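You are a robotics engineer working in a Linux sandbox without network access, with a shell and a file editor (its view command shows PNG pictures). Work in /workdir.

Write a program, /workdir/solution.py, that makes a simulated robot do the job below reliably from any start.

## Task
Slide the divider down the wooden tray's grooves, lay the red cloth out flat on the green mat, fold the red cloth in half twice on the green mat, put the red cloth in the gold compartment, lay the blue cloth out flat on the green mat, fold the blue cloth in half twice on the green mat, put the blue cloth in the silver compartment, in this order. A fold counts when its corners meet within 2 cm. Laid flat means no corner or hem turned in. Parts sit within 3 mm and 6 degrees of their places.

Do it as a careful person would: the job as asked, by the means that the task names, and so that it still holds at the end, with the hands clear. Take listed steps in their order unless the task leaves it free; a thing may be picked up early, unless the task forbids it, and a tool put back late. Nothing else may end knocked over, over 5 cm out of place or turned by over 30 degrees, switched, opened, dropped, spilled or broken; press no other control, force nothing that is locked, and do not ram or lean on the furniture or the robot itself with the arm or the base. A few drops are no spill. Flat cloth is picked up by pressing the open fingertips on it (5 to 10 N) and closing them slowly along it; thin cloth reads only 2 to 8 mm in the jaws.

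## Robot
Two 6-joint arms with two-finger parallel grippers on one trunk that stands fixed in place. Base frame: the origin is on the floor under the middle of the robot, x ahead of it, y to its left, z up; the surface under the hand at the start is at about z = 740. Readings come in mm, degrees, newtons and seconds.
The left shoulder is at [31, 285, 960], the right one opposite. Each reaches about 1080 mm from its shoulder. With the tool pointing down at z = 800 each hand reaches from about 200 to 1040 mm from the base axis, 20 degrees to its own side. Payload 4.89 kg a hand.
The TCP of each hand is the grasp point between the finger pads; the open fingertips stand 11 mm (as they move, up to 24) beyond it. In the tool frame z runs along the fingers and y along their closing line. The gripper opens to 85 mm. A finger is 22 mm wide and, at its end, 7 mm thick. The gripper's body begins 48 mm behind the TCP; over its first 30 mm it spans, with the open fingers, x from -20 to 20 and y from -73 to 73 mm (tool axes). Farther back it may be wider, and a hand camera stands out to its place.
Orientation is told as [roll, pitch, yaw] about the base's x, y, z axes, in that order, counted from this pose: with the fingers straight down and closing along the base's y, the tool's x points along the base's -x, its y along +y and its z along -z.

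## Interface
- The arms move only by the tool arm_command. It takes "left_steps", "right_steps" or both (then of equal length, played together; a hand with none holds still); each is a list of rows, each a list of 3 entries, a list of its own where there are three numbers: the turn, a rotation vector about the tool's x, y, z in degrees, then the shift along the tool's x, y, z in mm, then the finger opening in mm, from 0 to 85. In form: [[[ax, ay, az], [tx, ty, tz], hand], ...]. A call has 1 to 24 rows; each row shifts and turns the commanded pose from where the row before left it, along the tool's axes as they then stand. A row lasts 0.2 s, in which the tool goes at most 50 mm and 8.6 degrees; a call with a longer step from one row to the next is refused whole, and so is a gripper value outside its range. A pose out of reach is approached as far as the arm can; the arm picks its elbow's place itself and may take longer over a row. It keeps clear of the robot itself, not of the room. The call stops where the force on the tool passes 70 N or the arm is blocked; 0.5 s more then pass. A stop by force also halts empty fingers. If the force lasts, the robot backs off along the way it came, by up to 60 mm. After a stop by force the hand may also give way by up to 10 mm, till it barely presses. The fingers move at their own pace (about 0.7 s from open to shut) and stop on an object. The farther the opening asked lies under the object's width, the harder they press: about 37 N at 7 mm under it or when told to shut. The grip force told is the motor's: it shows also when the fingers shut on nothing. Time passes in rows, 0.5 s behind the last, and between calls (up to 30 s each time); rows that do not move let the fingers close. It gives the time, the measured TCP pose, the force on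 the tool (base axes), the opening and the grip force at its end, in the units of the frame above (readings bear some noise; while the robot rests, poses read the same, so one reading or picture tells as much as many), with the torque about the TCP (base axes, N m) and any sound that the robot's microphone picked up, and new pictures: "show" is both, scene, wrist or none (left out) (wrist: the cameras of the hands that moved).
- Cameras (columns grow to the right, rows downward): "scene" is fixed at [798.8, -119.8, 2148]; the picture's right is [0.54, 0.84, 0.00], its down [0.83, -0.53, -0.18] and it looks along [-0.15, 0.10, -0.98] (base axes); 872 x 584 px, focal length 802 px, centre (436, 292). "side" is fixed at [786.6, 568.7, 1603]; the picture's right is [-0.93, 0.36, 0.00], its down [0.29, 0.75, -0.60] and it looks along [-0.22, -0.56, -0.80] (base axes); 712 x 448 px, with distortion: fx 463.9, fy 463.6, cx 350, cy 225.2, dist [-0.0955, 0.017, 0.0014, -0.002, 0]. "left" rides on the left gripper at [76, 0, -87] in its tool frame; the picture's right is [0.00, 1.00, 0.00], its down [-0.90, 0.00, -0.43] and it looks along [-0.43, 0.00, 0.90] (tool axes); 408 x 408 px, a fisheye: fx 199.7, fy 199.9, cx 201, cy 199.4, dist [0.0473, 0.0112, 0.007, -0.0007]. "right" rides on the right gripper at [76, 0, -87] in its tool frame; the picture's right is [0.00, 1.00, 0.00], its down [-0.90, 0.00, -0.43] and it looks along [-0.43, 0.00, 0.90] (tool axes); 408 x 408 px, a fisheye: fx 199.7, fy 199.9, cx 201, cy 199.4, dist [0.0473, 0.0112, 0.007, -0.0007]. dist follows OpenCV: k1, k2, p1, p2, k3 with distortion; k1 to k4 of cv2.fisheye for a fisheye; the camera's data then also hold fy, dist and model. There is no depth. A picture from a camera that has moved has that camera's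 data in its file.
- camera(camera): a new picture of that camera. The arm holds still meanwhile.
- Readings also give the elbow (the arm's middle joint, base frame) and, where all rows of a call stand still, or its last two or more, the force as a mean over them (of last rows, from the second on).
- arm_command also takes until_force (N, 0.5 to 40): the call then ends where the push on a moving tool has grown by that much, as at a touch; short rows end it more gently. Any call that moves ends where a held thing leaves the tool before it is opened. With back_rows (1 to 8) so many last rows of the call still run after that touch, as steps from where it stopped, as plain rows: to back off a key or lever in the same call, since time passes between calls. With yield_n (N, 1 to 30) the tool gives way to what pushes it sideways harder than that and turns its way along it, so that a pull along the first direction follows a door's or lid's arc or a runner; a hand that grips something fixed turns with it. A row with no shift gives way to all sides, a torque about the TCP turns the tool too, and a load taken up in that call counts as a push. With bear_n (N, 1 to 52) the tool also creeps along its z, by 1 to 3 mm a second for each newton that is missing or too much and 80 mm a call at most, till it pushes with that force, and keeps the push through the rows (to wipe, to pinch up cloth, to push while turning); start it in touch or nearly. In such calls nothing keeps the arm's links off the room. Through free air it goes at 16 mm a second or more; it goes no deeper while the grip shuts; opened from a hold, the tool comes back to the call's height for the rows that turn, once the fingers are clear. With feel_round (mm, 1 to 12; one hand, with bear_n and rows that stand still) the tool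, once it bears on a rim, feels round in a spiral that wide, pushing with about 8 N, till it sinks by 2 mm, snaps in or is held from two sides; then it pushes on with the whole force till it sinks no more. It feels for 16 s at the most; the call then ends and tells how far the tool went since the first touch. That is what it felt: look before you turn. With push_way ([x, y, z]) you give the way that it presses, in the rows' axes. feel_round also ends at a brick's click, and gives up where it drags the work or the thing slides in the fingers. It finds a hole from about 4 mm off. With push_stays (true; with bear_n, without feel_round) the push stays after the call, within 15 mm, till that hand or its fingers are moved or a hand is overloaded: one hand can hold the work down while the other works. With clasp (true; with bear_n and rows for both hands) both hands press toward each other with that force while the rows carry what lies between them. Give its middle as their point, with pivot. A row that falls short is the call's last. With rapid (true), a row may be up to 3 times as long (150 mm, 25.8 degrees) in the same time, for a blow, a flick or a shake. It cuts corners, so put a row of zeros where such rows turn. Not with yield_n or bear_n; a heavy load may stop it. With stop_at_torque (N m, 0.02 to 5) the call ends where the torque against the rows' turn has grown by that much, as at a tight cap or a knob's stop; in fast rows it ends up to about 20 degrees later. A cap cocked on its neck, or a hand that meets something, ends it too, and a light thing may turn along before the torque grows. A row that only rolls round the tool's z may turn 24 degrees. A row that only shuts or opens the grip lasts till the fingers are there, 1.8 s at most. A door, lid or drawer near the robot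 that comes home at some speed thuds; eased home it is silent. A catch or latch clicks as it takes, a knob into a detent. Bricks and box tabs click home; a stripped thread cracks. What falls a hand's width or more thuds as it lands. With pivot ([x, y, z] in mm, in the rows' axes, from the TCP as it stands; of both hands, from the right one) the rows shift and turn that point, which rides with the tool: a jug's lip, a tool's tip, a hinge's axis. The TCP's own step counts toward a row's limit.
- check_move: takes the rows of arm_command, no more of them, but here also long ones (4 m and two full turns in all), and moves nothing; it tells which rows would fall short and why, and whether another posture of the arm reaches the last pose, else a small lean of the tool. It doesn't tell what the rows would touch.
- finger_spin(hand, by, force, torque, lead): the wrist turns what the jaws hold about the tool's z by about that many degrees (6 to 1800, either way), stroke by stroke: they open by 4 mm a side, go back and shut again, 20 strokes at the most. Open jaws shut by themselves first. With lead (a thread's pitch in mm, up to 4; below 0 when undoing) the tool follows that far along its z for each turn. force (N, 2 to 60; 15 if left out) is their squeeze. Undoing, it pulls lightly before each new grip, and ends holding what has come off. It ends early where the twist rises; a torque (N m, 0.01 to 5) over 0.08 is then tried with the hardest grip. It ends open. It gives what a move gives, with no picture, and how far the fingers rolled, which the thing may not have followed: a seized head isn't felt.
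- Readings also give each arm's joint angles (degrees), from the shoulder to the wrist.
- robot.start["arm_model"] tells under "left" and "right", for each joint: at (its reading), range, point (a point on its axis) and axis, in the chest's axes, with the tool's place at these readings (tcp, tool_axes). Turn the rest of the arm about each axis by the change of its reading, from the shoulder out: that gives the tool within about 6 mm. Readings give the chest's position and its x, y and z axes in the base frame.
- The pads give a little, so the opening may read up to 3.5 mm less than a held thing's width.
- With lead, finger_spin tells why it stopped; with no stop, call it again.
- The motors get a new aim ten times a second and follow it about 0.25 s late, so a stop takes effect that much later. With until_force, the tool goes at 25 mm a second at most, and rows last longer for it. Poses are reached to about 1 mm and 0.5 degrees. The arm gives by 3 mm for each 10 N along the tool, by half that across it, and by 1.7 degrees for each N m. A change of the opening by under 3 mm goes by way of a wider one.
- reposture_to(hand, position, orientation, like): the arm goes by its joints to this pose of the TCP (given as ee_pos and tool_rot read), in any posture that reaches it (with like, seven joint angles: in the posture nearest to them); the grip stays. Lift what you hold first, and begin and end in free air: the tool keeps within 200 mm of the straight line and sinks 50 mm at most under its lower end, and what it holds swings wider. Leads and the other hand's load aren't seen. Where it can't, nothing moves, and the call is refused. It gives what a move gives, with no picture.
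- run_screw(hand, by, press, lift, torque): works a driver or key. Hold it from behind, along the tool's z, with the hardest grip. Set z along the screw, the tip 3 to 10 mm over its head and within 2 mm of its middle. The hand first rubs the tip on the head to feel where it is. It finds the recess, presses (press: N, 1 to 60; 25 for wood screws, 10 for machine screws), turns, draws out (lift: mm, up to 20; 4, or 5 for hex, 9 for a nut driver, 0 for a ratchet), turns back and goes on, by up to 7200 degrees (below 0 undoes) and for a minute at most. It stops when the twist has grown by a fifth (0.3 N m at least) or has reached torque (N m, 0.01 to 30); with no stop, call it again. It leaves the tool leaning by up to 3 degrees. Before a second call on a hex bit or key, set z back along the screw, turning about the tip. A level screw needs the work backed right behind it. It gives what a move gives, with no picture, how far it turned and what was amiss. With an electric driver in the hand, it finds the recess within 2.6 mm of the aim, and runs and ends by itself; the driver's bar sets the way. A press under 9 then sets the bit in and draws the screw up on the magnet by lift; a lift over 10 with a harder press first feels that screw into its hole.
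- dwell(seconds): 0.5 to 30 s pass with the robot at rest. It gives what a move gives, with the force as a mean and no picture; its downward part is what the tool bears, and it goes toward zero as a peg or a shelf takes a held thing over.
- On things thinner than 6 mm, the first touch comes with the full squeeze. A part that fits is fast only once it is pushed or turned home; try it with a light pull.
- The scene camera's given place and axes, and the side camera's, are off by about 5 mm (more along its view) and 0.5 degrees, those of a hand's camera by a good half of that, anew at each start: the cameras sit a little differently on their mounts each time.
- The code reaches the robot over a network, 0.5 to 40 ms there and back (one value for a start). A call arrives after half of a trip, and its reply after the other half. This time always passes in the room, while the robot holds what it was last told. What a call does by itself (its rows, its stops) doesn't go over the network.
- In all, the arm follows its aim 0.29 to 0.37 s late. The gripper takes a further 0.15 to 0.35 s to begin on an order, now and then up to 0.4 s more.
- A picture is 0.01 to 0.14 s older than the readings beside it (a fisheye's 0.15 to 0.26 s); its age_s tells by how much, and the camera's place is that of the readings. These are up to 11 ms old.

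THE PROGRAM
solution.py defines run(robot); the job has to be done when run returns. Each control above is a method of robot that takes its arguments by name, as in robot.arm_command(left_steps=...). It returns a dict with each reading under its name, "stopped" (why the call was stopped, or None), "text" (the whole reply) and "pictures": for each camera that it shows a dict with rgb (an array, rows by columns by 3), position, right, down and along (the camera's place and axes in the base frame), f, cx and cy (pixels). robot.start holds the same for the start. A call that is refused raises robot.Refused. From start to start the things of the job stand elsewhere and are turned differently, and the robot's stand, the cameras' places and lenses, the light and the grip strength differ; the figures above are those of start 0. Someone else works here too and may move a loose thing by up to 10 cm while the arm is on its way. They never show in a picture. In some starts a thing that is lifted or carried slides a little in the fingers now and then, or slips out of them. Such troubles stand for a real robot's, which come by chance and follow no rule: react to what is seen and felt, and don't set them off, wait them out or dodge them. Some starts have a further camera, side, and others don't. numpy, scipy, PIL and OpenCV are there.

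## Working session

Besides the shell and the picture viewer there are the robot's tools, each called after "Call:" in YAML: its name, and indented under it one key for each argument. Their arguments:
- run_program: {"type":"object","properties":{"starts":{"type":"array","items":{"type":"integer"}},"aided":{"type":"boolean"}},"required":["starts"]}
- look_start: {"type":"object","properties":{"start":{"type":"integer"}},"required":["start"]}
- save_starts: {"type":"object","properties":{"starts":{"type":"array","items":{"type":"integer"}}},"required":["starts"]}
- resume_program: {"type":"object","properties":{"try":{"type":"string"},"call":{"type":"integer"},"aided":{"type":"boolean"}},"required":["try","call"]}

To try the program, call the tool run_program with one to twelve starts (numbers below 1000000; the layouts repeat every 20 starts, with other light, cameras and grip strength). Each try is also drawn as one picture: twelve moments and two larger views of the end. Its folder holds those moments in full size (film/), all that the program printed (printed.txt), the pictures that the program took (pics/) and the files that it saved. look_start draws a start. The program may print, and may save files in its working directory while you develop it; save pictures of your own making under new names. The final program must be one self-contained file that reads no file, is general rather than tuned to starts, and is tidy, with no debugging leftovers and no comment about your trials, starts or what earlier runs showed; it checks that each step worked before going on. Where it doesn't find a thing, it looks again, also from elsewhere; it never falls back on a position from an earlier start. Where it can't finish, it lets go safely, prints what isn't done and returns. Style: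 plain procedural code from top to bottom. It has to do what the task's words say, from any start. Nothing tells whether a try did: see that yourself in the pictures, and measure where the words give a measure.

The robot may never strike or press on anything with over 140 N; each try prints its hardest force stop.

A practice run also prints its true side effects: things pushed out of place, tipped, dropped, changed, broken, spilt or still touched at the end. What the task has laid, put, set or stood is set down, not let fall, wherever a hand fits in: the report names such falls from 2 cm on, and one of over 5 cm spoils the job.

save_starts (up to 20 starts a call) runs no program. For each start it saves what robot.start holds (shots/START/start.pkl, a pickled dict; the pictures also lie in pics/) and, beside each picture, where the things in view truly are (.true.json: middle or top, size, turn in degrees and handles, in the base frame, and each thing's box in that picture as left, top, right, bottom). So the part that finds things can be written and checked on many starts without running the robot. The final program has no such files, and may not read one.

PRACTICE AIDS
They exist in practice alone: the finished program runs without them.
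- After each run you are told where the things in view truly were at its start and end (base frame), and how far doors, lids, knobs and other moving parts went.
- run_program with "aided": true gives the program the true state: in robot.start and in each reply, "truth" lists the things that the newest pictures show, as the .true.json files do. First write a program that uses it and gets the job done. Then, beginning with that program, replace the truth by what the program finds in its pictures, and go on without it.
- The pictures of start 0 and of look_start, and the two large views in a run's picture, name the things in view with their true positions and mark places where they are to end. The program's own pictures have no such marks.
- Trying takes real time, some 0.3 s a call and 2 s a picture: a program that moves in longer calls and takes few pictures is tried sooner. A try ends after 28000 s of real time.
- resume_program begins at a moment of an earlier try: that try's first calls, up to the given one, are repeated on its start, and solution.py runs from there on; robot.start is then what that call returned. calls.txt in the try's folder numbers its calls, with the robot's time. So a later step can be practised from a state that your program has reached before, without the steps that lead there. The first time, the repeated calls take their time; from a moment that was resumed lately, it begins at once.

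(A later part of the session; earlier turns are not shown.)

```bash
cd /workdir; cat src/a_base.py
```

```text
import re

import cv2
import numpy as np
from scipy.ndimage import gaussian_filter, gaussian_filter1d
from scipy.spatial.transform import Rotation
import time, pickle, traceback  #dbg

HANDS = ('left', 'right')
SIDE = {'left': 1, 'right': -1}
FINGERS_DOWN = np.diag([-1.0, 1.0, -1.0])
TIP = 25.0                      # fingertips beyond the TCP, fingers nearly shut
HALF_FINGER = 11.0
CAMERA_PLACE = np.array([76.0, 0.0, -87.0])
CAMERA_TILT = 25.5
TABLE = 740.0                   # until it has been felt
AHEAD = np.array([650.0, 0.0])

state = {}


def log(*a):  #dbg
    with open('log.txt', 'a') as f:  #dbg
        print('%6.1f' % state['reply']['clock'], *[short(x) for x in a], file=f)  #dbg


# ---------------------------------------------------------------- geometry

def unit(v):
    return np.asarray(v, float) / np.linalg.norm(v)


def across(v):
    return np.array([-v[1], v[0]])


def at(xy, z):
    return np.array([xy[0], xy[1], z], float)


def heading(degrees):
    return np.array([np.cos(np.radians(degrees)), np.sin(np.radians(degrees))])


def angle_of(v):
    return np.degrees(np.arctan2(v[1], v[0]))


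def wrap(degrees, period=360.0, middle=0.0):
    return (degrees - middle + period / 2) % period - period / 2 + middle


def distance(a, b):
    return float(np.linalg.norm(np.asarray(a) - np.asarray(b)))


def tilted(axis, degrees):
    """Turn about a level axis."""
    return Rotation.from_rotvec(np.radians(degrees) * at(axis, 0)).as_matrix()


def yawed(degrees):
    return Rotation.from_euler('z', degrees, degrees=True).as_matrix()


def turned(v, degrees):
    return yawed(degrees)[:2, :2] @ v


def down(yaw):
    """Tool axes with the fingers pointing down."""
    return yawed(yaw) @ FINGERS_DOWN


def fit_line(points):
    """A point, the direction and the largest deviation of the best line."""
    middle = points.mean(0)
    way = np.linalg.svd(points - middle, full_matrices=False)[2][0]
    if way @ (points[-1] - points[0]) < 0:
        way = -way
    return middle, way, np.abs((points - middle) @ across(way)).max()


def crossing(a, b):
    return a[0] + np.linalg.solve(np.c_[a[1], -b[1]], b[0] - a[0])[0] * a[1]


def area(outline):
    x, y = outline.T
    return 0.5 * np.sum(x * np.roll(y, -1) - y * np.roll(x, -1))


def bounding_box(points):
    """Middle, direction of the long sides, length and width."""
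    middle, (a, b), turn = cv2.minAreaRect(points.astype(np.float32))
    return np.array(middle), heading(turn if a >= b else turn + 90), max(a, b), min(a, b)


# ---------------------------------------------------------------- moving

def measured(hand):
    reply = state['reply']
    turn = Rotation.from_euler('xyz', reply[hand + '_tool_rot'], degrees=True).as_matrix()
    return np.array(reply[hand + '_ee_pos'], float), turn @ FINGERS_DOWN


def place_of(hand):
    return state['aim'][hand][0]


def axes_of(hand):
    return state['aim'][hand][1]


def opening_of(hand):
    return state['reply'][hand + '_opening']


def fill_in(hand, way):
    """A waypoint is (place, axes, opening); None keeps the value before it."""
    last = (*state['aim'][hand], state['grip'][hand])
    full = [last]
    for point in way:
        last = tuple(old if new is None else new for old, new in zip(last, point))
        full.append(last)
    return full


def rows_needed(a, b, step):
    turn = np.degrees(Rotation.from_matrix(a[1].T @ b[1]).magnitude())
    return max(1, int(np.ceil(max(distance(a[0], b[0]) / step, turn / 8.4))))


def rows_between(a, b, count):
    axes = a[1]
    turn = Rotation.from_matrix(axes.T @ b[1]).as_rotvec() / count
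    shift = (np.asarray(b[0], float) - a[0]) / count
    rows = []
    for _ in range(count):
        rows.append([np.degrees(turn).tolist(), (axes.T @ shift).tolist(), float(b[2])])
        axes = axes @ Rotation.from_rotvec(turn).as_matrix()
    return rows


def move(ways, step=48.0, rest=0, **options):
    """Takes the hands together through their waypoints and returns why it stopped, or None."""
    full = {h: fill_in(h, list(way) + [(None, None, None)] * rest) for h, way in ways.items()}
    rows, legs = {h: [] for h in ways}, []
    for leg in range(len(next(iter(full.values()))) - 1):
        count = max(rows_needed(way[leg], way[leg + 1], step) for way in full.values())
        legs += [leg] * count
        for h, way in full.items():
            rows[h] += rows_between(way[leg], way[leg + 1], count)
    t0 = time.time()  #dbg
    for first in range(0, len(legs), 24):
        reply = state['reply'] = state['robot'].arm_command(
            **{h + '_steps': r[first:first + 24] for h, r in rows.items()}, **options)
        if reply['stopped'] or 'out of reach' in reply['text']:
            break
    if reply.get('truth'): state['truth'] = reply['truth']  #dbg
    extra = [l for l in reply['text'].splitlines() if not l.startswith(('left_', 'right_', 'chest', 'clock', 'left joints', 'right joints'))]  #dbg
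    log('move', len(legs), 'real %.0f' % (time.time() - t0), *['| %s e%s p%s r%s f%s o%s g%s' % (h[0], np.round(measured(h)[0] - full[h][-1][0]).astype(int).tolist(), np.round(reply[h + '_ee_pos'], 1).tolist(), np.round(reply[h + '_tool_rot']).astype(int).tolist(), np.round(reply[h + '_wrist_force']).astype(int).tolist(), reply[h + '_opening'], round(reply[h + '_gripper_force'])) for h in ways], *(['EXTRA'] + extra if extra else []))  #dbg
    row = re.search(r'stopped in row (\d+)', reply['text'])
    leg = legs[min(first + int(row.group(1)), len(legs)) - 1] if row else legs[-1]
    for h, way in full.items():
        place, axes, state['grip'][h] = way[leg + 1]
        if reply['stopped'] or 'out of reach' in reply['text']:
            place, axes = measured(h)
        state['aim'][h] = (np.asarray(place, float), axes)
    if 'bear_n' in options:
        state['aim'] = {h: (measured(h)[0], axes_of(h)) for h in HANDS}
    if reply['stopped'] and 'left the tool' in reply['text']:
        move({h: way[leg + 1:] for h, way in full.items()}, step, **options)
        return 'slipped'
    return reply['stopped'] or ('out of reach' if 'out of reach' in reply['text'] else None)


def settle(ways, **options):
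    """A move through free air, after which the poses are counted from the measured ones."""
    stopped = move(ways, rest=1, **options)
    state['aim'].update({h: measured(h) for h in ways})
    return stopped


def shifted(hand, xy=(0, 0), z=0.0, opening=None):
    return place_of(hand) + at(xy, z), None, opening


def parked(hand):
    return [520.0, 420.0 * SIDE[hand], 1000.0], down(-45 * SIDE[hand]), None


def other(hand):
    return 'right' if hand == 'left' else 'left'


def let_go():
    """Sets down whatever the hands hold, opens them and takes them clear."""
    holding = [h for h in HANDS if state['grip'][h] == 0 and opening_of(h) > 0.8]
    if holding:
        move({h: [(at(place_of(h), state['z'] + TIP + 15), None, None)] for h in holding}, step=5, until_force=5)
        move({h: [(None, None, 20)] for h in holding}, rest=1)
    move({h: [(at(place_of(h), max(place_of(h)[2], state['z'] + 130)), None, None)] for h in HANDS})
    move({h: [(None, None, 85), (None, None, 85), parked(h)] for h in HANDS})


# ---------------------------------------------------------------- pictures

def project(picture, points):
    d = np.asarray(points, float) - picture['position']
    x, y, z = d @ picture['right'], d @ picture['down'], d @ picture['along']
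    if picture.get('model') == 'fisheye':
        r = np.maximum(np.hypot(x, y), 1e-9)
        t = np.arctan2(r, z)
        k = picture['dist']
        scale = t * (1 + k[0] * t**2 + k[1] * t**4 + k[2] * t**6 + k[3] * t**8) / r
    else:
        scale = 1 / z
    u = picture['cx'] + picture['f'] * x * scale
    v = picture['cy'] + picture.get('fy', picture['f']) * y * scale
    return np.stack([u, v], -1)


def sample(picture, points):
    """The picture's colours at a grid of points in the base frame."""
    uv = project(picture, points).astype(np.float32)
    return cv2.remap(picture['rgb'], uv[..., 0], uv[..., 1], cv2.INTER_CUBIC).astype(np.float32)


def plane_view(picture, middle, way, along, aside, height):
    """A level plane this high over the mat, with rows along way and columns across it."""
    xy = middle + along[:, None, None] * way + aside[None, :, None] * across(way)
    return sample(picture, np.dstack([xy, np.full(xy.shape[:2], state['z'] + height)]))


def top_view(picture, middle, half, height):
    """1 mm a pixel, rows along x and columns along y."""
    steps = np.arange(-half, half + 1.0)
    return plane_view(picture, middle, heading(0), steps, steps, height)


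def outlines(mask, middle, least):
    """Outlines of the patches in a top view, anticlockwise in steps of 1 mm."""
    mask = cv2.morphologyEx(mask.astype(np.uint8), cv2.MORPH_OPEN, np.ones((3, 3), np.uint8))
    found = []
    for contour in cv2.findContours(mask, cv2.RETR_EXTERNAL, cv2.CHAIN_APPROX_NONE)[0]:
        if cv2.contourArea(contour) < least:
            continue
        points = contour[:, 0, ::-1] - len(mask) // 2 + np.asarray(middle, float)
        points = gaussian_filter1d(points if area(points) > 0 else points[::-1], 1.2, axis=0, mode='wrap')
        points = np.vstack([points, points[:1]])
        run = np.r_[0, np.cumsum(np.linalg.norm(np.diff(points, axis=0), axis=1))]
        steps = np.arange(0, run[-1])
        found.append(np.c_[np.interp(steps, run, points[:, 0]), np.interp(steps, run, points[:, 1])])
    return found


def coloured(picture, view, colour):
    """Where a view shows this colour."""
    r, g, b = cv2.split(cv2.GaussianBlur(view, (0, 0), 0.8) * picture['balance'])
    total = r + g + b + 25
    if colour == 'red':
        return (r - np.maximum(g, b) > 0.13 * total) & (g - b < 0.25 * (r - g))
    if colour == 'blue':
        return (b - g > 0.035 * total) & (b - r > 0.11 * total)
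    if colour == 'dark wood':
        return (r - b > 0.05 * total) & (g - b > 0.11 * (r - b)) & (g - b < 0.41 * (r - b))
    if colour == 'green':
        return (g - b > 0.015 * total) & (g - r > 0.07 * total)
    return (r - b > np.maximum(0.06 * total, 11)) & (g - b > 0.25 * (r - g)) & (r - g > 0.015 * total)


def tool_frame(picture):
    sin, cos = np.sin(np.radians(CAMERA_TILT)), np.cos(np.radians(CAMERA_TILT))
    x = -cos * picture['down'] - sin * picture['along']
    z = -sin * picture['down'] + cos * picture['along']
    axes = np.column_stack([x, picture['right'], z])
    return picture['position'] - axes @ CAMERA_PLACE, axes


def white_balance(picture):
    """Gains that turn the pale parts of a wide view grey."""
    pixels = picture['rgb'].reshape(-1, 3).astype(np.float32)
    bright = pixels.max(1)
    pale = pixels[(bright > 80) & (bright < 250) & (bright - pixels.min(1) < 0.22 * bright)]
    white = np.median(pale, 0) if len(pale) > 500 else np.ones(3)
    return (white.mean() / white).astype(np.float32)


def snap(camera):
    reply = state['robot'].camera(camera=camera)
    if reply.get('truth'): state['truth'] = reply['truth']  #dbg
    picture = dict(reply['pictures'][camera])
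    for key in ('position', 'right', 'down', 'along'):
        picture[key] = np.array(picture[key], float)
    if camera not in state['balance'] or picture['position'][2] > state['z'] + 260:
        state['balance'][camera] = white_balance(picture)
    picture['balance'] = state['balance'][camera]
    if camera in state['mount']:
        picture['position'] += tool_frame(picture)[1] @ state['mount'][camera]
    return picture


def view_from(hand, xy, height, yaw=0.0):
    move({hand: [(at(xy, state['z'] + height), down(yaw), 85)], other(hand): [parked(other(hand))]}, rest=2)
    return snap(hand)


def search(finder, *what):
    """Looks over the table from one place after another until the finder has an answer."""
    for hand, y in (('left', 0), ('right', -200), ('left', 250), ('scene', 0)):
        if hand == 'scene':
            move({h: [parked(h)] for h in HANDS})
        picture = snap(hand) if hand == 'scene' else view_from(hand, AHEAD + [45, y], 350)
        found = finder(picture, *what)
        save(picture, 'search_' + finder.__name__)  #dbg
        log('SEARCH', finder.__name__, hand, y, found if found is None or len(found) < 5 else found.mean(0))  #dbg
        if found is not None:
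            return found
    return None


def mount_error(picture):
    """How far a hand camera sits off its given place, judged by where it sees the open fingertips."""
    place, axes = tool_frame(picture)
    steps = np.arange(-12, 12.1, 0.2)
    normals, offsets = [], []
    for sign in (1, -1):
        tip = np.array([9.1, sign * 46.0, 9.6])
        y, z = np.meshgrid(tip[1] + steps, tip[2] + steps)
        grey = sample(picture, place + np.stack([np.full_like(y, tip[0]), y, z], -1) @ axes.T)[..., 1]
        finger, ground = np.percentile(grey[:30], 15), np.median(grey[-10:])
        dark = grey < 0.4 * finger + 0.6 * ground
        wide = np.nonzero(dark.sum(1) > 17)[0]
        if ground < finger + 25 or not len(wide) or not 20 < wide.max() < len(steps) - 12:
            return None
        seen = tip + [0, steps[dark[wide.max() - 8]].mean(), steps[wide.max()]]
        ray = unit(seen - CAMERA_PLACE)
        normals.append(np.eye(3) - np.outer(ray, ray))
        offsets.append(normals[-1] @ (tip - CAMERA_PLACE))
    error = np.linalg.lstsq(np.vstack(normals), np.concatenate(offsets), rcond=None)[0]
    return error if np.linalg.norm(error) < 10 else None


def calibrate(hand):
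    """Holds the open fingers over the plain mat to find the hand camera's true place."""
    for yaw in (-45, -90, 0):
        error = mount_error(view_from(hand, state['mat'], 110, yaw * SIDE[hand]))
        log('MOUNT', hand, error)  #dbg
        if error is not None:
            state['mount'][hand] = error
            return


def begin(robot):
    state.update(robot=robot, reply=robot.start, z=TABLE, mount={}, balance={}, dice=np.random.default_rng(0))
    state['aim'] = {h: measured(h) for h in HANDS}
    state['grip'] = {h: 85.0 for h in HANDS}
    state['truth'] = robot.start.get('truth') or []  #dbg
```

```bash
cd /workdir; sed -n 1,400p src/b_cloth.py
```

```text
# ---------------------------------------------------------------- seeing cloth

CLOTH = 254.0                   # side of a cloth
PINCH = 28.0                    # opening from which a ridge is gathered
CROSSWISE = 3.8                 # a wider reading means that cloth stands crosswise in the jaws
MAT_HALF = np.array([175.0, 195.0])
STEEPEST = 0.4                  # least share of y in the line between the two hands


def nearest_patch(picture, colour, xy, half, height, within):
    patches = outlines(coloured(picture, top_view(picture, xy, half, height), colour), xy, 5000)
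    patches = [patch for patch in patches if distance(patch.mean(0), xy) < within]
    return min(patches, key=lambda patch: distance(patch.mean(0), xy), default=None)


def cloth_in(picture, colour):
    outline = nearest_patch(picture, colour, state['mat'], 550, 15, 440)
    return None if outline is None else outline.mean(0)


def crease_map(picture, xy, colour, thickness):
    """How sharply light and shade alternate on the cloth, as a top view in per cent."""
    view = top_view(picture, xy, 280, thickness)
    inside = cv2.erode(coloured(picture, view, colour).astype(np.float32), np.ones((7, 7)))
    shade = np.log(cv2.GaussianBlur(view.sum(2), (0, 0), 1) + 20)
    mean = gaussian_filter(shade * inside, 5) / (gaussian_filter(inside, 5) + 1e-6)
    return 100 * gaussian_filter(np.abs(shade - mean) * inside, 10) / (gaussian_filter(inside, 10) + 1e-6)


def roughness(xy):
    """How much more creased than plain cloth the last look showed this place."""
    creases, middle = state['creases']
    return max(0, creases[tuple(np.clip(xy - middle + 280, 0, 560).astype(int))] - 5)


def look_at_cloth(colour, xy, height=195.0, thickness=2.0, tag=''):
    """The outline of the cloth round xy, or None."""
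    picture = view_from('left' if xy[1] > 150 else 'right', xy + [55, 0], height)
    outline = nearest_patch(picture, colour, xy, 280, thickness, 120)
    state['creases'] = crease_map(picture, xy, colour, thickness), xy
    keep(picture, xy, colour, outline, tag)  #dbg
    return outline


def find_cloth(colour, tag=''):
    """The cloth's outline, on the mat or wherever else it lies; or None."""
    outline = look_at_cloth(colour, state['mat'], tag=tag)
    for _ in range(3):
        rough = search(cloth_in, colour) if outline is None else None
        if rough is None:
            break
        outline = look_at_cloth(colour, rough, 170, tag='pile')
    return outline


def straight_run(outline, start, sign):
    """Index of the point up to which the outline runs straight on from a corner."""
    count = len(outline)
    length = 12
    while length < min(300, count // 2):
        part = outline[(start + sign * np.arange(3, length + 4)) % count]
        if np.abs((part - part[0]) @ across(unit(part[-1] - part[0]))).max() > 2.5 + 0.025 * length:
            break
        length += 4
    part = outline[(start + sign * np.arange(3, length)) % count]
    aside = across(unit(part[max(5, len(part) - 25)] - part[0]))
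    reach = (part - part[0]) @ unit(part[-1] - part[0]) - 3 * np.abs((part - part[0]) @ aside)
    return (start + sign * (3 + np.argmax(reach))) % count


def find_corners(outline):
    """The outline's corners; the lower the doubt, the more one looks like a corner of the cloth itself."""
    count = len(outline)
    before, after = outline - np.roll(outline, 12, 0), np.roll(outline, -12, 0) - outline
    bend = wrap(angle_of(after.T) - angle_of(before.T))
    corners = []
    for i in range(count):
        if bend[i] < min(40, bend.max()) or bend[i] < bend[np.arange(i - 10, i + 11) % count].max():
            continue
        a = fit_line(outline[np.arange(i - 26, i - 3) % count])
        b = fit_line(outline[np.arange(i + 4, i + 27) % count])
        inner = 180 - wrap(angle_of(b[1]) - angle_of(a[1]))
        tip = crossing(a, b) if 35 < inner < 145 else outline[i]
        blunt = distance(tip, outline[i])
        tip = tip if blunt <= 5 else outline[i]
        ends = [outline[straight_run(outline, i, sign)] for sign in (-1, 1)]
        shortest = min(distance(end, tip) for end in ends)
        doubt = (abs(inner - 90) / 12 + max(0, blunt - 2) / 1.5 + max(0, a[2] + b[2] - 1.2)
                 - min(shortest, 100) / 50)
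        corners.append(dict(index=i, tip=tip, ends=ends, ways=[-a[1], b[1]], into=unit(b[1] - a[1]), doubt=doubt))
    return corners


def four_corners(outline):
    """Corners of a roughly four-sided outline, anticlockwise, and how far each side strays from straight."""
    middle, way, _, _ = bounding_box(outline)
    ends = [np.argmax((outline - middle) @ turned(way, 45 + 90 * k)) for k in range(4)]
    sides = [np.roll(outline, -a, 0)[:(b - a) % len(outline) + 1] for a, b in zip(ends, ends[1:] + ends[:1])]
    if min(len(side) for side in sides) < 50:
        return outline[ends], np.full(4, 99.0)
    lines = [fit_line(side[6:-6]) for side in sides]
    corners = np.array([crossing(lines[k - 1], lines[k]) for k in range(4)])
    return corners, np.array([line[2] for line in lines])


def side_middles(corners):
    return (corners + np.roll(corners, -1, 0)) / 2


def measures(outline):
    """Width and length of a four-sided outline, its worst flaw and how far it is out of square, all in mm."""
    corners, strays = four_corners(outline)
    middles = side_middles(corners)
    width, length = sorted([distance(middles[0], middles[2]), distance(middles[1], middles[3])])
    blunt = [np.linalg.norm(outline - corner, axis=1).min() - 3 for corner in corners]
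    askew = abs(distance(corners[0], corners[2]) - distance(corners[1], corners[3]))
    log('MEASURES', width, length, 'stray', strays, 'blunt', np.array(blunt) + 3, 'askew', askew, 'sides', np.linalg.norm(corners - np.roll(corners, -1, 0), axis=1))  #dbg
    return width, length, max(*strays, *blunt), askew


def nearest(outline, xy):
    return outline[np.argmin(np.linalg.norm(outline - xy, axis=1))]


def bluntness(outline, corner):
    """By how many mm the outline misses a corner of its four sides, and also that of the hems next to it."""
    k = np.argmin(np.linalg.norm(outline - corner, axis=1))
    gap = distance(outline[k], corner)
    run = np.arange(30) + int(max(16, 1.5 * gap + 6))
    a, b = (fit_line(outline[(k + sign * run) % len(outline)]) for sign in (-1, 1))
    if abs(a[1] @ b[1]) > 0.8:
        return gap
    return min(gap, distance(crossing(a, b), nearest(outline, crossing(a, b))))


def find_flap(outline):
    """A corner or hem that is turned in: a point of its hinge, the way outward and its size; or None."""
    corners = four_corners(outline)[0]
    normals = [across(unit(corners[k] - corners[k - 1])) for k in range(4)]
    depths = np.array([(outline - corner) @ normal for corner, normal in zip(corners, normals)])
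    k = np.argmax(depths.min(0))
    outward = -across(fit_line(outline[np.arange(k - 8, k + 9) % len(outline)])[1])
    size = depths[:, k].min() / max(abs(outward @ normal) for normal in normals)
    log('DENT', size, np.array([bluntness(outline, corner) for corner in corners]))  #dbg
    if size > 8.5 or max(bluntness(outline, corner) for corner in corners) > 6.6:
        return outline[k], outward, size
    return None


def chords(outline):
    """Lines across a spread cloth: by how much each is too short, and its two ends."""
    corners = four_corners(outline)[0]
    lines = [[nearest(outline, corners[i] + (corners[j] - corners[i]) * share) for i, j in ((k - 1, k), (k - 2, k - 3))]
             for k in (0, 1) for share in (0.08, 0.29, 0.5, 0.71, 0.92)]
    askew = distance(corners[0], corners[2]) - distance(corners[1], corners[3])
    return ([(CLOTH - 3 - distance(a, b), a, b) for a, b in lines]
            + [(abs(askew) / 2, *(nearest(outline, corner) for corner in corners[int(askew > 0)::2]))])


def unevenness(outline):
    """How far a cloth falls short of its full square, in mm."""
    if coverage(outline) < 0.88:
        return np.inf
    log('UNEVEN', 'stray', four_corners(outline)[1], 'short', np.array([c[0] for c in chords(outline)]))  #dbg
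    return max(1.3 * four_corners(outline)[1].max(), *(line[0] for line in chords(outline)))


def edge_ahead(outline, xy, way):
    """Where a finger that goes from xy along way leaves the cloth."""
    track = (outline - xy)[np.abs((outline - xy) @ across(way)) < HALF_FINGER] @ way
    return xy + way * np.percentile(track[track > 0], 75)


def coverage(outline):
    return area(outline) / CLOTH**2


def on_mat(outline):
    return (np.abs(outline - state['mat']) < MAT_HALF).all()


def is_halved(outline):
    width, length, flaw, askew = measures(outline)
    corners = four_corners(outline)[0]
    ends = np.sort(np.linalg.norm(corners - np.roll(corners, -1, 0), axis=1))[:2]
    return 116 < ends[0] and ends[1] < 134 and 240 < length < 262 and flaw < 11 and askew < 16


def is_quartered(outline):
    width, length, flaw, askew = measures(outline)
    return 112 < width and length < 138 and flaw < 9.5 and askew < 14


# ---------------------------------------------------------------- gripping cloth

def tip_pose(xy, height, axes, opening=None):
    """Waypoint with the fingertips this high over the mat."""
    return at(xy, state['z'] + height + HALF_FINGER * abs(axes[2, 0])) - axes[:, 2] * TIP, axes, opening


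def tip_of(hand):
    return (place_of(hand) + axes_of(hand)[:, 2] * TIP)[:2]


def hands_apart():
    return distance(tip_of('left'), tip_of('right'))


def bear(hands, force, **options):
    return move({h: [(None, None, None)] * 2 for h in hands}, bear_n=force, **options)


def lift_off(hands):
    move({h: [shifted(h, z=15), shifted(h, z=60), shifted(h, z=100, opening=85)] for h in hands})


def touch(spots, opening, force):
    """Sets the fingertips down on spots, given as {hand: (xy, axes)}, and presses. True once they all bear."""
    if settle({h: [tip_pose(xy - axes[:2, 2] * 60, 110, axes, opening), tip_pose(xy, 45, axes, opening)]
               for h, (xy, axes) in spots.items()}):
        lift_off(spots)
        return False
    if not move({h: [tip_pose(xy, height, axes, opening) for height in (12, 4)] for h, (xy, axes) in spots.items()}):
        for _ in range(4):
            bear(spots, force)
            if min(state['reply'][h + '_wrist_force'][2] for h in spots) > 0.5 * force:
                return True
    lift_off(spots)
    return False


def holds(hands):
    return all(state['grip'][h] == 0 and opening_of(h) > 0.8 for h in hands)


def squeeze(hands):
    """Shuts the fingers anew where they have come to rest with too little force."""
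    for wider in (4.5, 6, 7.5):
        weak = [h for h in hands if holds([h]) and state['reply'][h + '_gripper_force'] < 13]
        if weak:
            before = [(opening_of(h), state['reply'][h + '_gripper_force']) for h in weak]  #dbg
            move({h: [(None, None, max(wider, opening_of(h) - 1))] for h in weak}, rest=1)
            move({h: [(None, None, 0)] for h in weak}, rest=1)
            log('SQUEEZE', wider, before, [(opening_of(h), state['reply'][h + '_gripper_force']) for h in weak])  #dbg


def pinch(spots, opening, force=7, pinned=(0, 0), drag=(0, 0)):
    """Gathers a ridge of cloth between the fingers, while the hands drag the cloth over the mat.
    The finger on the side of pinned stays where it is."""
    if not touch(spots, opening, force):
        state['missed'] += [xy for xy, _ in spots.values()]
        log('PINCH', 'no touch')  #dbg
        return False
    log('MOMENT', [(state['reply'][h + '_moment'], state['reply'][h + '_wrist_force']) for h in spots])  #dbg
    stages = [*np.linspace(opening, 0, round(opening / 5.5) + 1)[0 if any(drag) else 1:], 0, 0]
    shifts = [np.multiply(pinned, (opening - stage) / 2) + np.multiply(drag, (k + 1) / len(stages))
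              for k, stage in enumerate(stages)]
    move({h: [shifted(h, shift, opening=stage) for shift, stage in zip(shifts, stages)] for h in spots}, bear_n=force)
    if max(opening_of(h) for h in spots) > 3.2:
        move({h: [shifted(h, z=3)] for h in spots}, rest=3)
    squeeze(spots)
    log('PINCH', [opening_of(h) for h in spots], [round(state['reply'][h + '_gripper_force']) for h in spots])  #dbg
    state['missed'] += [spots[h][0] for h in spots if not holds([h])]
    return holds(spots)


def iron_out(hands, opening, outward=(0, 0), pull=0.0):
    """Lets go of ridges by smoothing them down, then draws the cloth outward by pull."""
    hands = [h for h in hands if state['grip'][h] == 0]
    if hands:
        bear(hands, 4)
        move({h: [shifted(h, np.multiply(outward, stage / 2), opening=stage) for stage in np.linspace(0, opening, 7)[1:]]
              + [shifted(h, np.multiply(outward, opening / 2 + pull))] for h in hands}, step=7, rest=1, bear_n=4)
        lift_off(hands)


def foothold(outline, xy, closing, opening):
    """The place nearest to xy at which both fingertips stand on the cloth."""
    feet = [closing * end * (opening / 2 + 5) + across(closing) * side * 7 for end in (1, -1) for side in (1, -1)]
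    shifts = [heading(turn) * reach for reach in range(0, 25, 3) for turn in range(0, 360, 15)]
    contour = outline.astype(np.float32)
    return next((xy + shift for shift in shifts
                 if all(cv2.pointPolygonTest(contour, tuple(xy + shift + foot), False) > 0 for foot in feet)), xy)


def misses_near(xy):
    return sum(distance(xy, spot) < 40 for spot in state['missed'])


def hand_for(xy):
    return 'left' if xy[1] > state['mat'][1] else 'right'


def left_first(a, b):
    return (a, b) if a[1] > b[1] else (b, a)


def side_by_side(a, b, leans=None, tilt=0.0):
    """Spots for both hands, closing across the line from b to a and leaning apart where they are close."""
    along = unit(a - b)
    if leans is None:
        leans = [np.clip((135 - distance(a, b)) / 4, 0, 18)] * 2
    turn = angle_of(along) - 90
    return {h: (xy, tilted(along, tilt) @ tilted(across(along), lean * SIDE[h]) @ down(turn - 90 * SIDE[h]))
            for h, xy, lean in zip(HANDS, (a, b), leans)}, turn


def carry(spots, stations, **options):
    """Moves both hands as a pair. A station is: middle, height, turn of the pair, span, tilt."""
    first_turn = angle_of(spots['left'][0] - spots['right'][0]) - 90
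    ways = {h: [] for h in HANDS}
    for middle, height, turn, span, tilt in stations:
        along = heading(90 + turn)
        for h in HANDS:
            axes = tilted(along, tilt) @ yawed(turn - first_turn) @ spots[h][1]
            ways[h].append(tip_pose(middle + SIDE[h] * along * span / 2, height, axes))
    return move(ways, **options)


def slide(a, b, shift, turn=0.0):
    """Presses on two points of the cloth and slides it over the mat."""
    spots, _ = side_by_side(*left_first(a, b))
    if touch(spots, 4, 5):
        arms = {h: place_of(h)[:2] - (a + b) / 2 for h in HANDS}
        move({h: [(place_of(h) + at(shift * part + turned(arm, turn * part) * (1 + part / 80) - arm, 0),
                   yawed(turn * part) @ axes_of(h), None) for part in (1 / 3, 2 / 3, 1)] for h, arm in arms.items()},
             step=9, rest=1, bear_n=5)
        lift_off(HANDS)


# ---------------------------------------------------------------- laying flat

def room_at(xy):
    """Distance from the tray's walls and its divider."""
    middle, way = state['tray']
    x, y = np.abs([(xy - middle) @ way, (xy - middle) @ across(way)])
    beyond = np.array([x, y]) - np.array(TRAY) / 2
    return np.linalg.norm(np.maximum(beyond, 0)) if beyond.max() > 0 else min(x, -beyond.max() - WALL)


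def best_grip(outline, corners):
    """Where one hand should take the cloth, and the way into the cloth from there."""
    middle = outline.mean(0)
    grips = [(c['tip'] + c['into'] * (30 + 10 * min(misses_near(c['tip']), 3)), c['into'],
              c['doubt'] - distance(c['tip'], middle) / 60 + 2 * misses_near(c['tip'])) for c in corners]
    grips += [(point + unit(middle - point) * 28, unit(middle - point), 6 + 2 * misses_near(point))
              for point in outline[::25]]
    return min(grips, key=lambda grip: grip[2] + 0.3 * roughness(grip[0]) + 5 * max(0, 50 - room_at(grip[0]))
               + 6 * (distance(grip[0], state['dropped']) < 70) + state['dice'].uniform(0, state['tries'] / 2))[:2]


def shake_out(outline, xy, into):
    """Hangs the cloth from one point, shakes it and draws it out across the mat, that point first."""
    hand, misses = hand_for(xy), misses_near(xy)
    log('SHAKE', xy, roughness(xy))  #dbg
    yaw = wrap(angle_of(into) + 90 * (1 + misses % 2), 180, -30 * SIDE[hand])
    opening = PINCH + 4 + (8 * min(misses, 3) if room_at(xy) > 70 else 0)
    if room_at(xy) > 70:
        xy = foothold(outline, xy, heading(yaw + 90), opening)
    move({hand: [tip_pose(xy, 140, down(yaw), opening)], other(hand): [parked(other(hand))]})
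    if not pinch({hand: (xy, down(yaw))}, opening):
        return iron_out([hand], opening)
    turns = {course: wrap(course + 180 - angle_of(into)) for course in (45, -45, -135 * SIDE[hand])}
    course = min(turns, key=lambda course: abs(yaw + turns[course] + 30 * SIDE[hand]) + abs(course))
    way, turn = heading(course), turns[course]
    high, start, end = state['mat'] - way * 90, state['mat'] - way * 165, state['mat'] + way * 140
    axes = down(yaw + turn)
    move({hand: [tip_pose(xy, 140, down(yaw)), tip_pose((xy + high) / 2, 320, down(yaw + turn / 2)),
                 tip_pose(high, 370, axes)]})
    if holds([hand]):
        move({hand: [shifted(hand, z=40), shifted(hand, z=-30)] * 2 + [shifted(hand)]}, step=150, rapid=True)
    move({hand: [tip_pose(start, 320, axes), tip_pose(end - way * 30, 60, axes), tip_pose(end + way * 22, 42, axes)]},
         step=40, rest=1)
    move({hand: [tip_pose(end - way * 16, 6, axes)]}, step=12)
    iron_out([hand], opening + 16, way * (1 - misses % 2))
    state.update(missed=[], dropped=end, led=np.zeros(2))


def best_hem(outline, corners):
    """The most promising piece of hem for two hands: its ends, the left one first, and the way into the cloth."""
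    best, best_score = None, 0
    for corner in corners:
        for k in (0, 1):
            ends = [(corner['ends'][k], None)]
            ends += [(c['tip'], c) for c in corners if c is not corner and c['doubt'] < 2.5
                     and (c['index'] - corner['index']) * (2 * k - 1) % len(outline) < 1.2 * CLOTH]
            for end, second in ends:
                length = distance(end, corner['tip'])
                if corner['doubt'] > 1.5 + 3 * (coverage(outline) > 0.7) or not 105 < length < 1.05 * CLOTH:
                    continue
                along = unit(end - corner['tip'])
                inward = across(along) * (2 * k - 1)
                steep = abs(along[1]) < STEEPEST
                if along @ corner['ways'][k] < 0.8 or (second and -along @ second['ways'][1 - k] < 0.8):
                    continue
                if (steep and coverage(outline) < 0.5) or min(room_at(end), room_at(corner['tip'])) < 30:
                    continue
                score = (length / 60 - corner['doubt'] + 3 * (coverage(outline) > 0.7) - 1.2 * steep
```

```bash
cd /workdir; sed -n 400,760p src/b_cloth.py
```

```text
                score = (length / 60 - corner['doubt'] + 3 * (coverage(outline) > 0.7) - 1.2 * steep
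                         + (0.5 - second['doubt'] + np.clip((length - 200) / 12, 0, 4.2) if second else 0)
                         - 3.5 * (misses_near(end) + misses_near(corner['tip']))
                         - 2.5 * (inward @ state['led'] < -0.7)
                         - 0.15 * sum(roughness(xy + inward * 20) for xy in (corner['tip'] + along * 14, end - along * 14))
                         + state['dice'].uniform(-1, 1) * state['tries'] / 10)
                if score > best_score:
                    pair = left_first(corner['tip'], end if second else end - along * 6)
                    best, best_score = (*pair, inward), score
    return best


def bring_round(outline, turn):
    """Turns the cloth where it lies and slides it to the middle of the mat."""
    middle, along = outline.mean(0), heading(90 - turn / 2)
    aside = np.abs((outline - middle) @ across(along))
    a, b = (outline[np.argmax((outline - middle) @ way - 2 * aside)] - way * 26 for way in (along, -along))
    log('ROUND', turn)  #dbg
    state['led'] = turned(state['led'], turn)
    if distance(a, b) > 75:
        slide(a, b, state['mat'] - (a + b) / 2 - turned(bounding_box(outline)[0] - (a + b) / 2, turn), turn)


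def lay_by_hem(outline, a, b, inward):
    """Hangs the cloth from a hem with both hands and draws it down onto the mat. Returns the way it was drawn."""
    along = unit(a - b)
    opening = PINCH + 7 * min(2, misses_near(a) + misses_near(b))
    a, b = (foothold(outline, xy + inward * (8 + opening / 2), inward, opening)
            for xy in (a - along * 14, b + along * 14))
    if distance(a, b) < 72:
        state['missed'] += [a, b]
        return None
    spots, turn = side_by_side(a, b)
    if not pinch(spots, opening):
        again = {h: (xy + inward * 12, axes) for h, (xy, axes) in spots.items() if not holds([h])}
        if len(again) > 1 or not pinch(again, opening + 8):
            return iron_out(HANDS, opening)
    middle, span = (a + b) / 2, distance(a, b) - 1
    way = -np.sign(inward @ heading(turn)) * heading(0)
    hang = CLOTH - opening - 8
    end = state['mat'] + way * (CLOTH / 2 - opening + (35 if span > 0.75 * CLOTH else -8))
    start = end - way * (hang + 85)
    high = state['mat'] - way * 80
    top = hang + (25 if span > 0.75 * CLOTH else 75)
    carry(spots, [(middle, 40, turn, span, 0), (middle, 110, turn, span, 0),
                  ((middle + high) / 2, top, turn / 2, span, 0), (high, top, 0, span, 0)], rest=1)
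    if span < CLOTH - 37 and holds(HANDS):
        carry(spots, [(high, top, 0, 1.1 * CLOTH, 0)], until_force=3)
        log('SPAN', distance(tip_of('left'), tip_of('right')) - 4, 'from', span)  #dbg
        span = hands_apart() - 4
    carry(spots, [(start, top, 0, span, 0), (start, hang + 18, 0, span, 0), (start + way * 45, hang - 5, 0, span, 0),
                  (end - way * 20, 45, 0, span, 0), (end + way * 8, 24, 0, span, 0)], step=35, rest=1)
    carry(spots, [(end - way * 8, 6, 0, span, 0)], step=10)
    iron_out(HANDS, opening, way, 6)
    state.update(missed=[], dropped=end, led=way)
    return way


def smooth(outline, drawn):
    """Draws the cloth back by the two corners that trailed, which rolls out the hem that led."""
    corners, strays = four_corners(outline)
    k = np.argmin(side_middles(corners) @ drawn)
    a, b = corners[k], corners[(k + 1) % 4]
    along, inward = unit(b - a), across(unit(b - a))
    length = min(75, MAT_HALF[0] - 8 - max(abs(corner[0] - state['mat'][0]) for corner in (a, b)))
    if coverage(outline) < 0.68 or strays[k] > 15 or length < 20 or distance(a, b) < 190:
        return False
    log('SMOOTH', length)  #dbg
    a, b = (corner + inward * 10 + way * (14 + 2.5 * max(0, distance(corner, nearest(outline, corner)) - 4))
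            for corner, way in ((a, along), (b, -along)))
    slide(a, b, -inward * length)
    return True


def stretch(outline, futile):
    """Pulls the shortest line across a spread cloth taut, which opens pleats. Returns its direction, or None."""
    corners, strays = four_corners(outline)
    if coverage(outline) < 0.68 or strays.max() > 25:
        return None
    flaps = [(corner, distance(corner, nearest(outline, corner))) for corner in corners]
    lines = [(short, *left_first(a, b)) for short, a, b in chords(outline)
             if short > 4 and distance(a, b) > 210 - 60 * abs(unit(a - b)[1])
             and all(abs(unit(a - b) @ way) < 0.9 for way in futile)
             and all(min(distance(a, xy), distance(b, xy)) > 20 + 1.5 * size for xy, size in flaps if size > 7)]
    if not lines:
        return None
    short, a, b = max(lines, key=lambda line: line[0])
    along = unit(a - b)
    log('STRETCH', short, a, b)  #dbg
    if touch({h: (xy - along * 8 * SIDE[h], parked(h)[1]) for h, xy in zip(HANDS, (a, b))}, 4, 5):
        move({h: [shifted(h, along * (short / 2 + 4) * SIDE[h])] for h in HANDS}, step=5, rest=1, bear_n=5)
        lift_off(HANDS)
    return along


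def brush(outline, hinge, outward, size):
    """Turns a flap back with the pad of one finger and irons it, while the other hand holds the cloth down."""
    opening = size + 22
    rim = outline[np.argmin((outline - hinge) @ outward + 0.5 * np.abs((outline - hinge) @ across(outward)))]
    hold = rim + unit(outline.mean(0) - rim) * 25
    hand = 'left' if hinge[1] > hold[1] else 'right'
    axes = down(wrap(angle_of(outward) + 90, 180, -45 * SIDE[hand]))
    log('BRUSH', hand, hinge, outward, size, hold)  #dbg
    start = hinge + outward * (opening / 2 - size - 9)
    move({hand: [(None, None, opening)], other(hand): [(None, None, 4)]})
    if touch({hand: (start, axes), other(hand): (hold, parked(other(hand))[1])}, None, 4):
        bear([other(hand)], 7, push_stays=True)
        path = [(0, 0.6), (11, 0.6), (11 + 0.3 * size, 0.45 * size), (8 + size, 0.55 * size), (13 + size, 2)]
        move({hand: [shifted(hand, outward * run, height) for run, height in path]}, step=2 + size / 8, rest=1)
        bear([hand], 5)
        move({hand: [shifted(hand, outward * size)]}, step=4, rest=1, bear_n=5)
        lift_off(HANDS)


def hem_towards(outline, way):
    """The side of a spread cloth that faces this way: its ends, the left one first, and the way into the cloth."""
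    corners = four_corners(outline)[0]
    k = np.argmax(side_middles(corners) @ way)
    a, b = corners[k], corners[(k + 1) % 4]
    return (*left_first(a, b), across(unit(b - a)))


def next_hem(outline, corners, flap, attempt):
    """The hem by which a spread cloth is laid anew; now and then None, for a fresh start from one corner."""
    if attempt % 6 == 5:
        return None
    if flap is not None:
        sense = np.sign(flap[0][0] - outline.mean(0)[0]) * (-1 if attempt % 3 == (flap[2] < 14) else 1)
        return hem_towards(outline, heading(0) * sense)
    hem = best_hem(outline, corners) if attempt < 2 else None
    return hem or hem_towards(outline, heading(180 * state['dice'].integers(2) + state['dice'].uniform(-55, 55)))


def lay_flat(colour, drawn):
    """Works the cloth until it lies flat on the mat; returns its outline, or None."""
    state.update(missed=[], dropped=np.zeros(2), led=np.zeros(2))
    attempt, futile, brushed, pulled, before = 0, [], [], None, 0
    for state['tries'] in range(90):
        budget()  #dbg
        outline = find_cloth(colour, tag='it%d' % state['tries'])
        if outline is None:
            return None
        flaw = unevenness(outline)
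        flap = find_flap(outline) if flaw < 60 else None
        log('FLAW', 99 if flaw > 99 else flaw, coverage(outline))  #dbg
        if pulled is not None and area(outline) < before + (250 if flaw < 60 else 1200):
            futile.append(pulled)
        smoothed = drawn is not None and flaw > 5 and smooth(outline, drawn)
        drawn, pulled, before = None, None, area(outline)
        if smoothed:
            continue
        if flaw > 7 and (flaw < 60 or not futile) and (pulled := stretch(outline, futile)) is not None:
            continue
        if flap and flap[2] < 25 and len(brushed) < 3 and all(distance(flap[0], xy) > 50 for xy in brushed):
            brushed.append(flap[0])
            brush(outline, *flap)
            continue
        if flaw < min(9 + attempt, 13) and flap is None:
            if on_mat(outline):
                return outline
            bring_round(outline, -wrap(angle_of(bounding_box(outline)[1]), 90))
            futile = []
            continue
        corners = find_corners(outline)
        spread = coverage(outline) > 0.925
        hem = next_hem(outline, corners, flap, attempt) if spread else best_hem(outline, corners)
        if distance(outline.mean(0), state['mat']) > 160:
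            hem = None
        log('HEM', hem)  #dbg
        if hem is not None and abs(hem[2][0]) < STEEPEST:
            turn = wrap(45 * np.sign(hem[2][1]) - angle_of(hem[2]))
            bring_round(outline, turn)
            futile, brushed = [heading(0), heading(45), heading(90), heading(135)], [np.zeros(2)] * 3
            continue
        attempt, futile, brushed = attempt + spread, [], []
        drawn = lay_by_hem(outline, *hem) if hem else shake_out(outline, *best_grip(outline, corners))
    return None


# ---------------------------------------------------------------- folding and putting away

def cross_line(outline, along):
    """The middles of the two opposite sides of a four-sided outline, the one towards along first."""
    middles = side_middles(four_corners(outline)[0])
    k = np.argmax(middles @ along)
    return middles[k], middles[k - 2]


def fold(spots, opening, new_turn, goal):
    """Lifts the pinched middle line so that both halves hang, and draws them down onto the mat round goal."""
    a, b = (spots[h][0] for h in HANDS)
    middle, span, turn = (tip_of('left') + tip_of('right')) / 2, hands_apart() - 1, angle_of(a - b) - 90
    way, hang = -heading(new_turn), (CLOTH - opening) / 2
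    end = goal + way * (CLOTH / 4 - opening / 2)
    start = end - way * (hang + 75)
    carry(spots, [(middle, 40, turn, span, 0)], step=35, rest=new_turn == 0)
    if new_turn == 0: save(snap('left'), 'lifted')  #dbg
    carry(spots, [(middle, hang + 20, turn, span, 0), (start, hang + 20, new_turn, span, 0)], step=35, rest=1)
    if new_turn == 0: save(snap('left'), 'hung')  #dbg
    carry(spots, [(start + way * 45, hang - 3, new_turn, span, -8), (end - way * 30, 25, new_turn, span, -34),
                  (end, 11 + 3 * (new_turn == 0), new_turn, span, -38)], step=25, rest=1)
    move({h: [(None, None, 14), (None, None, 14), shifted(h, way * (opening / 2 + 8), 6),
              shifted(h, way * (opening / 2 + 31), 40), shifted(h, way * (opening / 2 + 31), 110)] for h in HANDS})


def fold_once(outline):
    opening = 36
    a, b = cross_line(outline, heading(90))
    along = unit(a - b)
    aside = -across(along) * variant('shift1', 3)
    spots, _ = side_by_side(a - along * 14 + aside, b + along * 14 + aside)
    if not pinch(spots, opening):
        return iron_out(HANDS, opening)
    fold(spots, opening, 45, state['mat'] + heading(45) * 25)


def strip_middle(outline, opening):
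    """Where two fingers astride the strip's middle meet its open edge and its crease, and the way between them."""
    a, b = cross_line(outline, heading(45))
    along = unit(a - b)
    fingers = [(a + b) / 2 + across(along) * side * opening / 2 for side in (-1, 1)]
    return *(np.mean([edge_ahead(outline, xy, way) for xy in fingers], 0) for way in (along, -along)), along


def fold_again(outline):
    """Halves the strip. Both hands pinch it near its crease, where the lower layer follows the upper one."""
    kind, reach, opening = variant('kind', ('over', 86, 42), ('hop', 70, 42), ('over', 78, 36), ('hop', 70, 42))
    edge, crease, along = strip_middle(outline, opening)
    lean = (135 - (reach - 14)) / 4 + 1.5
    spots, _ = side_by_side(crease + along * reach, crease + along * 14, (lean, lean))
    if not pinch(spots, opening):
        return iron_out(HANDS, opening)
    save(snap('left'), 'pinched')  #dbg
    if kind == 'hop':
        move({h: [tip_pose(tip_of(h), height, axes_of(h)) for height in (30, 13)] for h in HANDS}, step=15, rest=1)
        spots, _ = side_by_side(edge - along * 18, crease + along * 14, (6, lean))
        for _ in range(2):
            move({'left': [(None, None, 28)]}, rest=1)
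            move({'left': [tip_pose(spots['left'][0], 13, spots['left'][1])]}, step=12, rest=2)
            save(snap('left'), 'slid')  #dbg
            move({'left': [(None, None, 0)]}, rest=1)
            log('REGRIP', [opening_of(h) for h in HANDS])  #dbg
            if opening_of('left') < CROSSWISE:
                break
        squeeze(HANDS)
    fold(spots, opening, 0, state['mat'])


def compartment(side):
    """Middle of the gold (-1) or silver (1) compartment."""
    middle, way = state['tray']
    return middle + side * way * (TRAY[0] / 4 - 2)


def stow(outline, side, attempt):
    """Takes the packet by its crease and draws it over the rim into a compartment. False if it stays on the mat."""
    opening = (34, 29, 39, 34)[attempt]
    log('STOW', attempt)  #dbg
    near, far = cross_line(outline, heading(180))
    outward, depth = unit(near - far), distance(near, far)
    a, b = cross_line(outline, heading(90))
    a, b = (edge_ahead(outline, xy, outward) - outward * (opening / 2 - 3)
            for xy in (a + unit(b - a) * 17, b + unit(a - b) * 15))
    spots, turn = side_by_side(a, b, (6, 16), -3)
    if (not pinch(spots, opening, force=8, pinned=-outward)
            or (attempt < 3 and max(opening_of(h) for h in HANDS) > CROSSWISE)):
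        return iron_out(HANDS, opening, outward)
    middle, span, hang = (a + b) / 2 - outward * opening / 2, hands_apart() - 1, depth - opening + 3
    top = hang + DIVIDER_TOP + 20
    carry(spots, [(middle - outward * 15, 40, turn, span, 0)], step=30, rest=1)  #dbg
    save(snap('left'), 'raised')  #dbg
    carry(spots, [(middle - outward * 15, 40, turn, span, 0), (middle - outward * 55, hang + 20, turn, span, 0),
                  (middle - outward * 55, top, turn, span, 0)], step=30, rest=1)
    goal, turn = state['mat'], 0
    if holds(HANDS):
        goal, turn = compartment(side), wrap(angle_of(state['tray'][1]), 90)
    way = -heading(turn)
    stations = [(-100, hang + DIVIDER_TOP + 4, -28), (-70, hang + RIM - 22, -24), (-5, 55, -12),
                (hang - depth / 2 + 2, FLOOR + 12, -4)]
    carry(spots, [(goal - way * 30, top, turn, span, -24)], step=30, rest=1)
    carry(spots, [(goal + way * stations[0][0], stations[0][1], turn, span, stations[0][2])], step=16, rest=2)
    state['aim'] = {h: measured(h) for h in HANDS}
    carry(spots, [(goal + way * run, height, turn, span, tilt) for run, height, tilt in stations[1:]], step=16, rest=2)
    wide = opening - 10
    move({h: [shifted(h, way * stage / 2, opening=stage) for stage in np.linspace(10, wide, 3)]
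          + [(None, None, None)] * 3
          + [shifted(h, way * (wide / 2 + 2), 10), shifted(h, way * 22, 32), shifted(h, way * 22, 100)] for h in HANDS})
    return True


def is_stowed(colour, side):
    goal = compartment(side)
    outline = look_at_cloth(colour, goal, 140, FLOOR + 8, tag='stowed')
    return outline is not None and measures(outline)[1] < 150 and distance(bounding_box(outline)[0], goal) < 25


def unfold(outline):
    """Takes a badly folded cloth by the free edge or the free corner of its top layer and spreads it."""
    corners = four_corners(outline)[0]
    if coverage(outline) > 0.8:
        return None
    if coverage(outline) > 0.44:
        k = np.argmax(side_middles(corners) @ heading(45))
        a, b = corners[k], corners[(k + 1) % 4]
        inward = across(unit(b - a))
        return lay_by_hem(outline, *left_first(a + inward * 6, b + inward * 6), inward)
    corner = outline[np.argmax(outline @ heading(45))]
    return shake_out(outline, corner - heading(45) * 42, -heading(45))


def fold_twice(colour, outline):
    """Returns the cloth's outline after both folds, or after the one that has gone wrong."""
    fold_once(outline)
    outline = look_at_cloth(colour, state['mat'], 195, 3, tag='once')
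    for _ in range(3):
        if outline is None or not is_halved(outline):
            break
        fold_again(outline)
        outline = look_at_cloth(colour, state['mat'], 195, 3, tag='after')
    if outline is not None and area(outline) < 22000:
        outline = look_at_cloth(colour, outline.mean(0), 140, 8, tag='again')
    return outline


def pack(colour, side):
    """Lays a cloth flat, folds it twice and puts it away; starts afresh whenever a step has gone wrong."""
    drawn = None
    for _ in range(8):
        outline = lay_flat(colour, drawn)
        if outline is None:
            return False
        outline = fold_twice(colour, outline)
        for attempt in range(4):
            if outline is None or not (is_quartered(outline) or area(outline) < 22000):
                break
            if not look_at_tray():
                return False
            if stow(outline, side, attempt):
                if is_stowed(colour, side) or True:
                    return True
                outline = None
                break
            outline = look_at_cloth(colour, outline.mean(0), 140, 8, tag='again')
        drawn = None if outline is None else unfold(outline)
    return False
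```

```bash
cd /workdir; cat pv.py f2.py; python3 pv.py 260 7 110 'after|again|stowed' '026_*'
```

```text
import sys,pickle,cv2,numpy as np,glob,re
exec(open('solution.py').read().split('def get_ready')[0])
# pv.py size cols half tagregex globs : sharp top views of tagged looks
size,cols,half=int(sys.argv[1]),int(sys.argv[2]),float(sys.argv[3]); ims=[]
state['z']=741.0
def log(*a): pass
for g in sys.argv[5:]:
  for r in sorted(glob.glob('runs/'+g),key=lambda d:int(d.split('start')[1].split('_')[0])):
    for n,tag in re.findall(r'LOOK (\d+) (\w+)',open(r+'/log.txt').read()):
        if not re.fullmatch(sys.argv[4],tag): continue
        d=pickle.load(open(f'{r}/v{int(n):02d}.pkl','rb')); pic=d['pic']; h=12 if tag=='stowed' else 6
        o=nearest_patch(pic,d['colour'],d['xy'],280,h,160)
        m=bounding_box(o)[0] if o is not None else d['xy']
        s=np.linspace(-half,half,size); im=plane_view(pic,m,heading(0),s,s,h)
        k=size//4; im=np.clip(im*215/np.percentile(im[k:-k,k:-k].max(2),97),0,255)[:,:,::-1].astype(np.uint8).copy()
        t=d['truth']
        cv2.putText(im,'%s.%s:%s %s t%s'%(r[6:8],r.split('start')[1],n,tag,'%.0f'%(t['top_z']-741) if t else ''),(2,14),0,0.5,(0,255,255),1); ims.append(im)
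while len(ims)%cols: ims.append(np.zeros((size,size,3),np.uint8))
cv2.imwrite('pics/a.png',np.vstack([np.hstack(ims[i:i+cols]) for i in range(0,len(ims),cols)]))
import sys,glob,pickle,cv2,numpy as np,re,os
exec(open('solution.py').read().split('def get_ready')[0])
# f2.py size glob : pinched, slid, lifted, hung, after, stowed for each second fold
size=int(sys.argv[1]); rows=[]; state['z']=741
def raw(f,half=80,cy=185):
    im=pickle.load(open(f,'rb'))['pic']['rgb'][cy-half:cy+half,201-half:201+half,::-1]
    return cv2.resize((255*(im/255.)**0.65).astype(np.uint8),(size,size),interpolation=cv2.INTER_CUBIC)
def top(a,h):
    v=pickle.load(open(a,'rb')); s=np.linspace(-90,90,size)
    im=np.clip(plane_view(v['pic'],v['xy'],heading(0),s,s,h),0,255); return (255*(im/255.)**0.65)[:,:,::-1].astype(np.uint8).copy()
blank=np.zeros((size,size,3),np.uint8)
for g in sys.argv[2:]:
 for d in sorted(glob.glob('runs/'+g),key=lambda d:int(d.split('start')[1])):
    S=sorted(glob.glob(d+'/s*.pkl')); P=[i for i,f in enumerate(S) if 'pinched' in f]
    V=sorted(glob.glob(d+'/v*.pkl')); T=[pickle.load(open(f,'rb'))['tag'] for f in V]; A=[i for i,t in enumerate(T) if t=='again' and T[i-1]=='after']
    K=re.findall(r'VARIANT kind (.*)',open(d+'/log.txt').read())
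    for j,(p,a) in enumerate(zip(P,A)):
        grp=S[p:p+4]; ims=[next((raw(f) for f in grp if t in f),blank) for t in('pinched','slid','lifted','hung')]
        r=np.hstack(ims+[top(V[a],6),top(V[a+1],12) if a+1<len(V) and T[a+1]=='stowed' else blank]); cv2.putText(r,d[6:8]+'.'+d.split('start')[1]+' '+(K[j] if j<len(K) else ''),(2,14),0,0.5,(0,255,255),1); rows.append(r)
cv2.imwrite('pics/a.png',np.vstack(rows))
```

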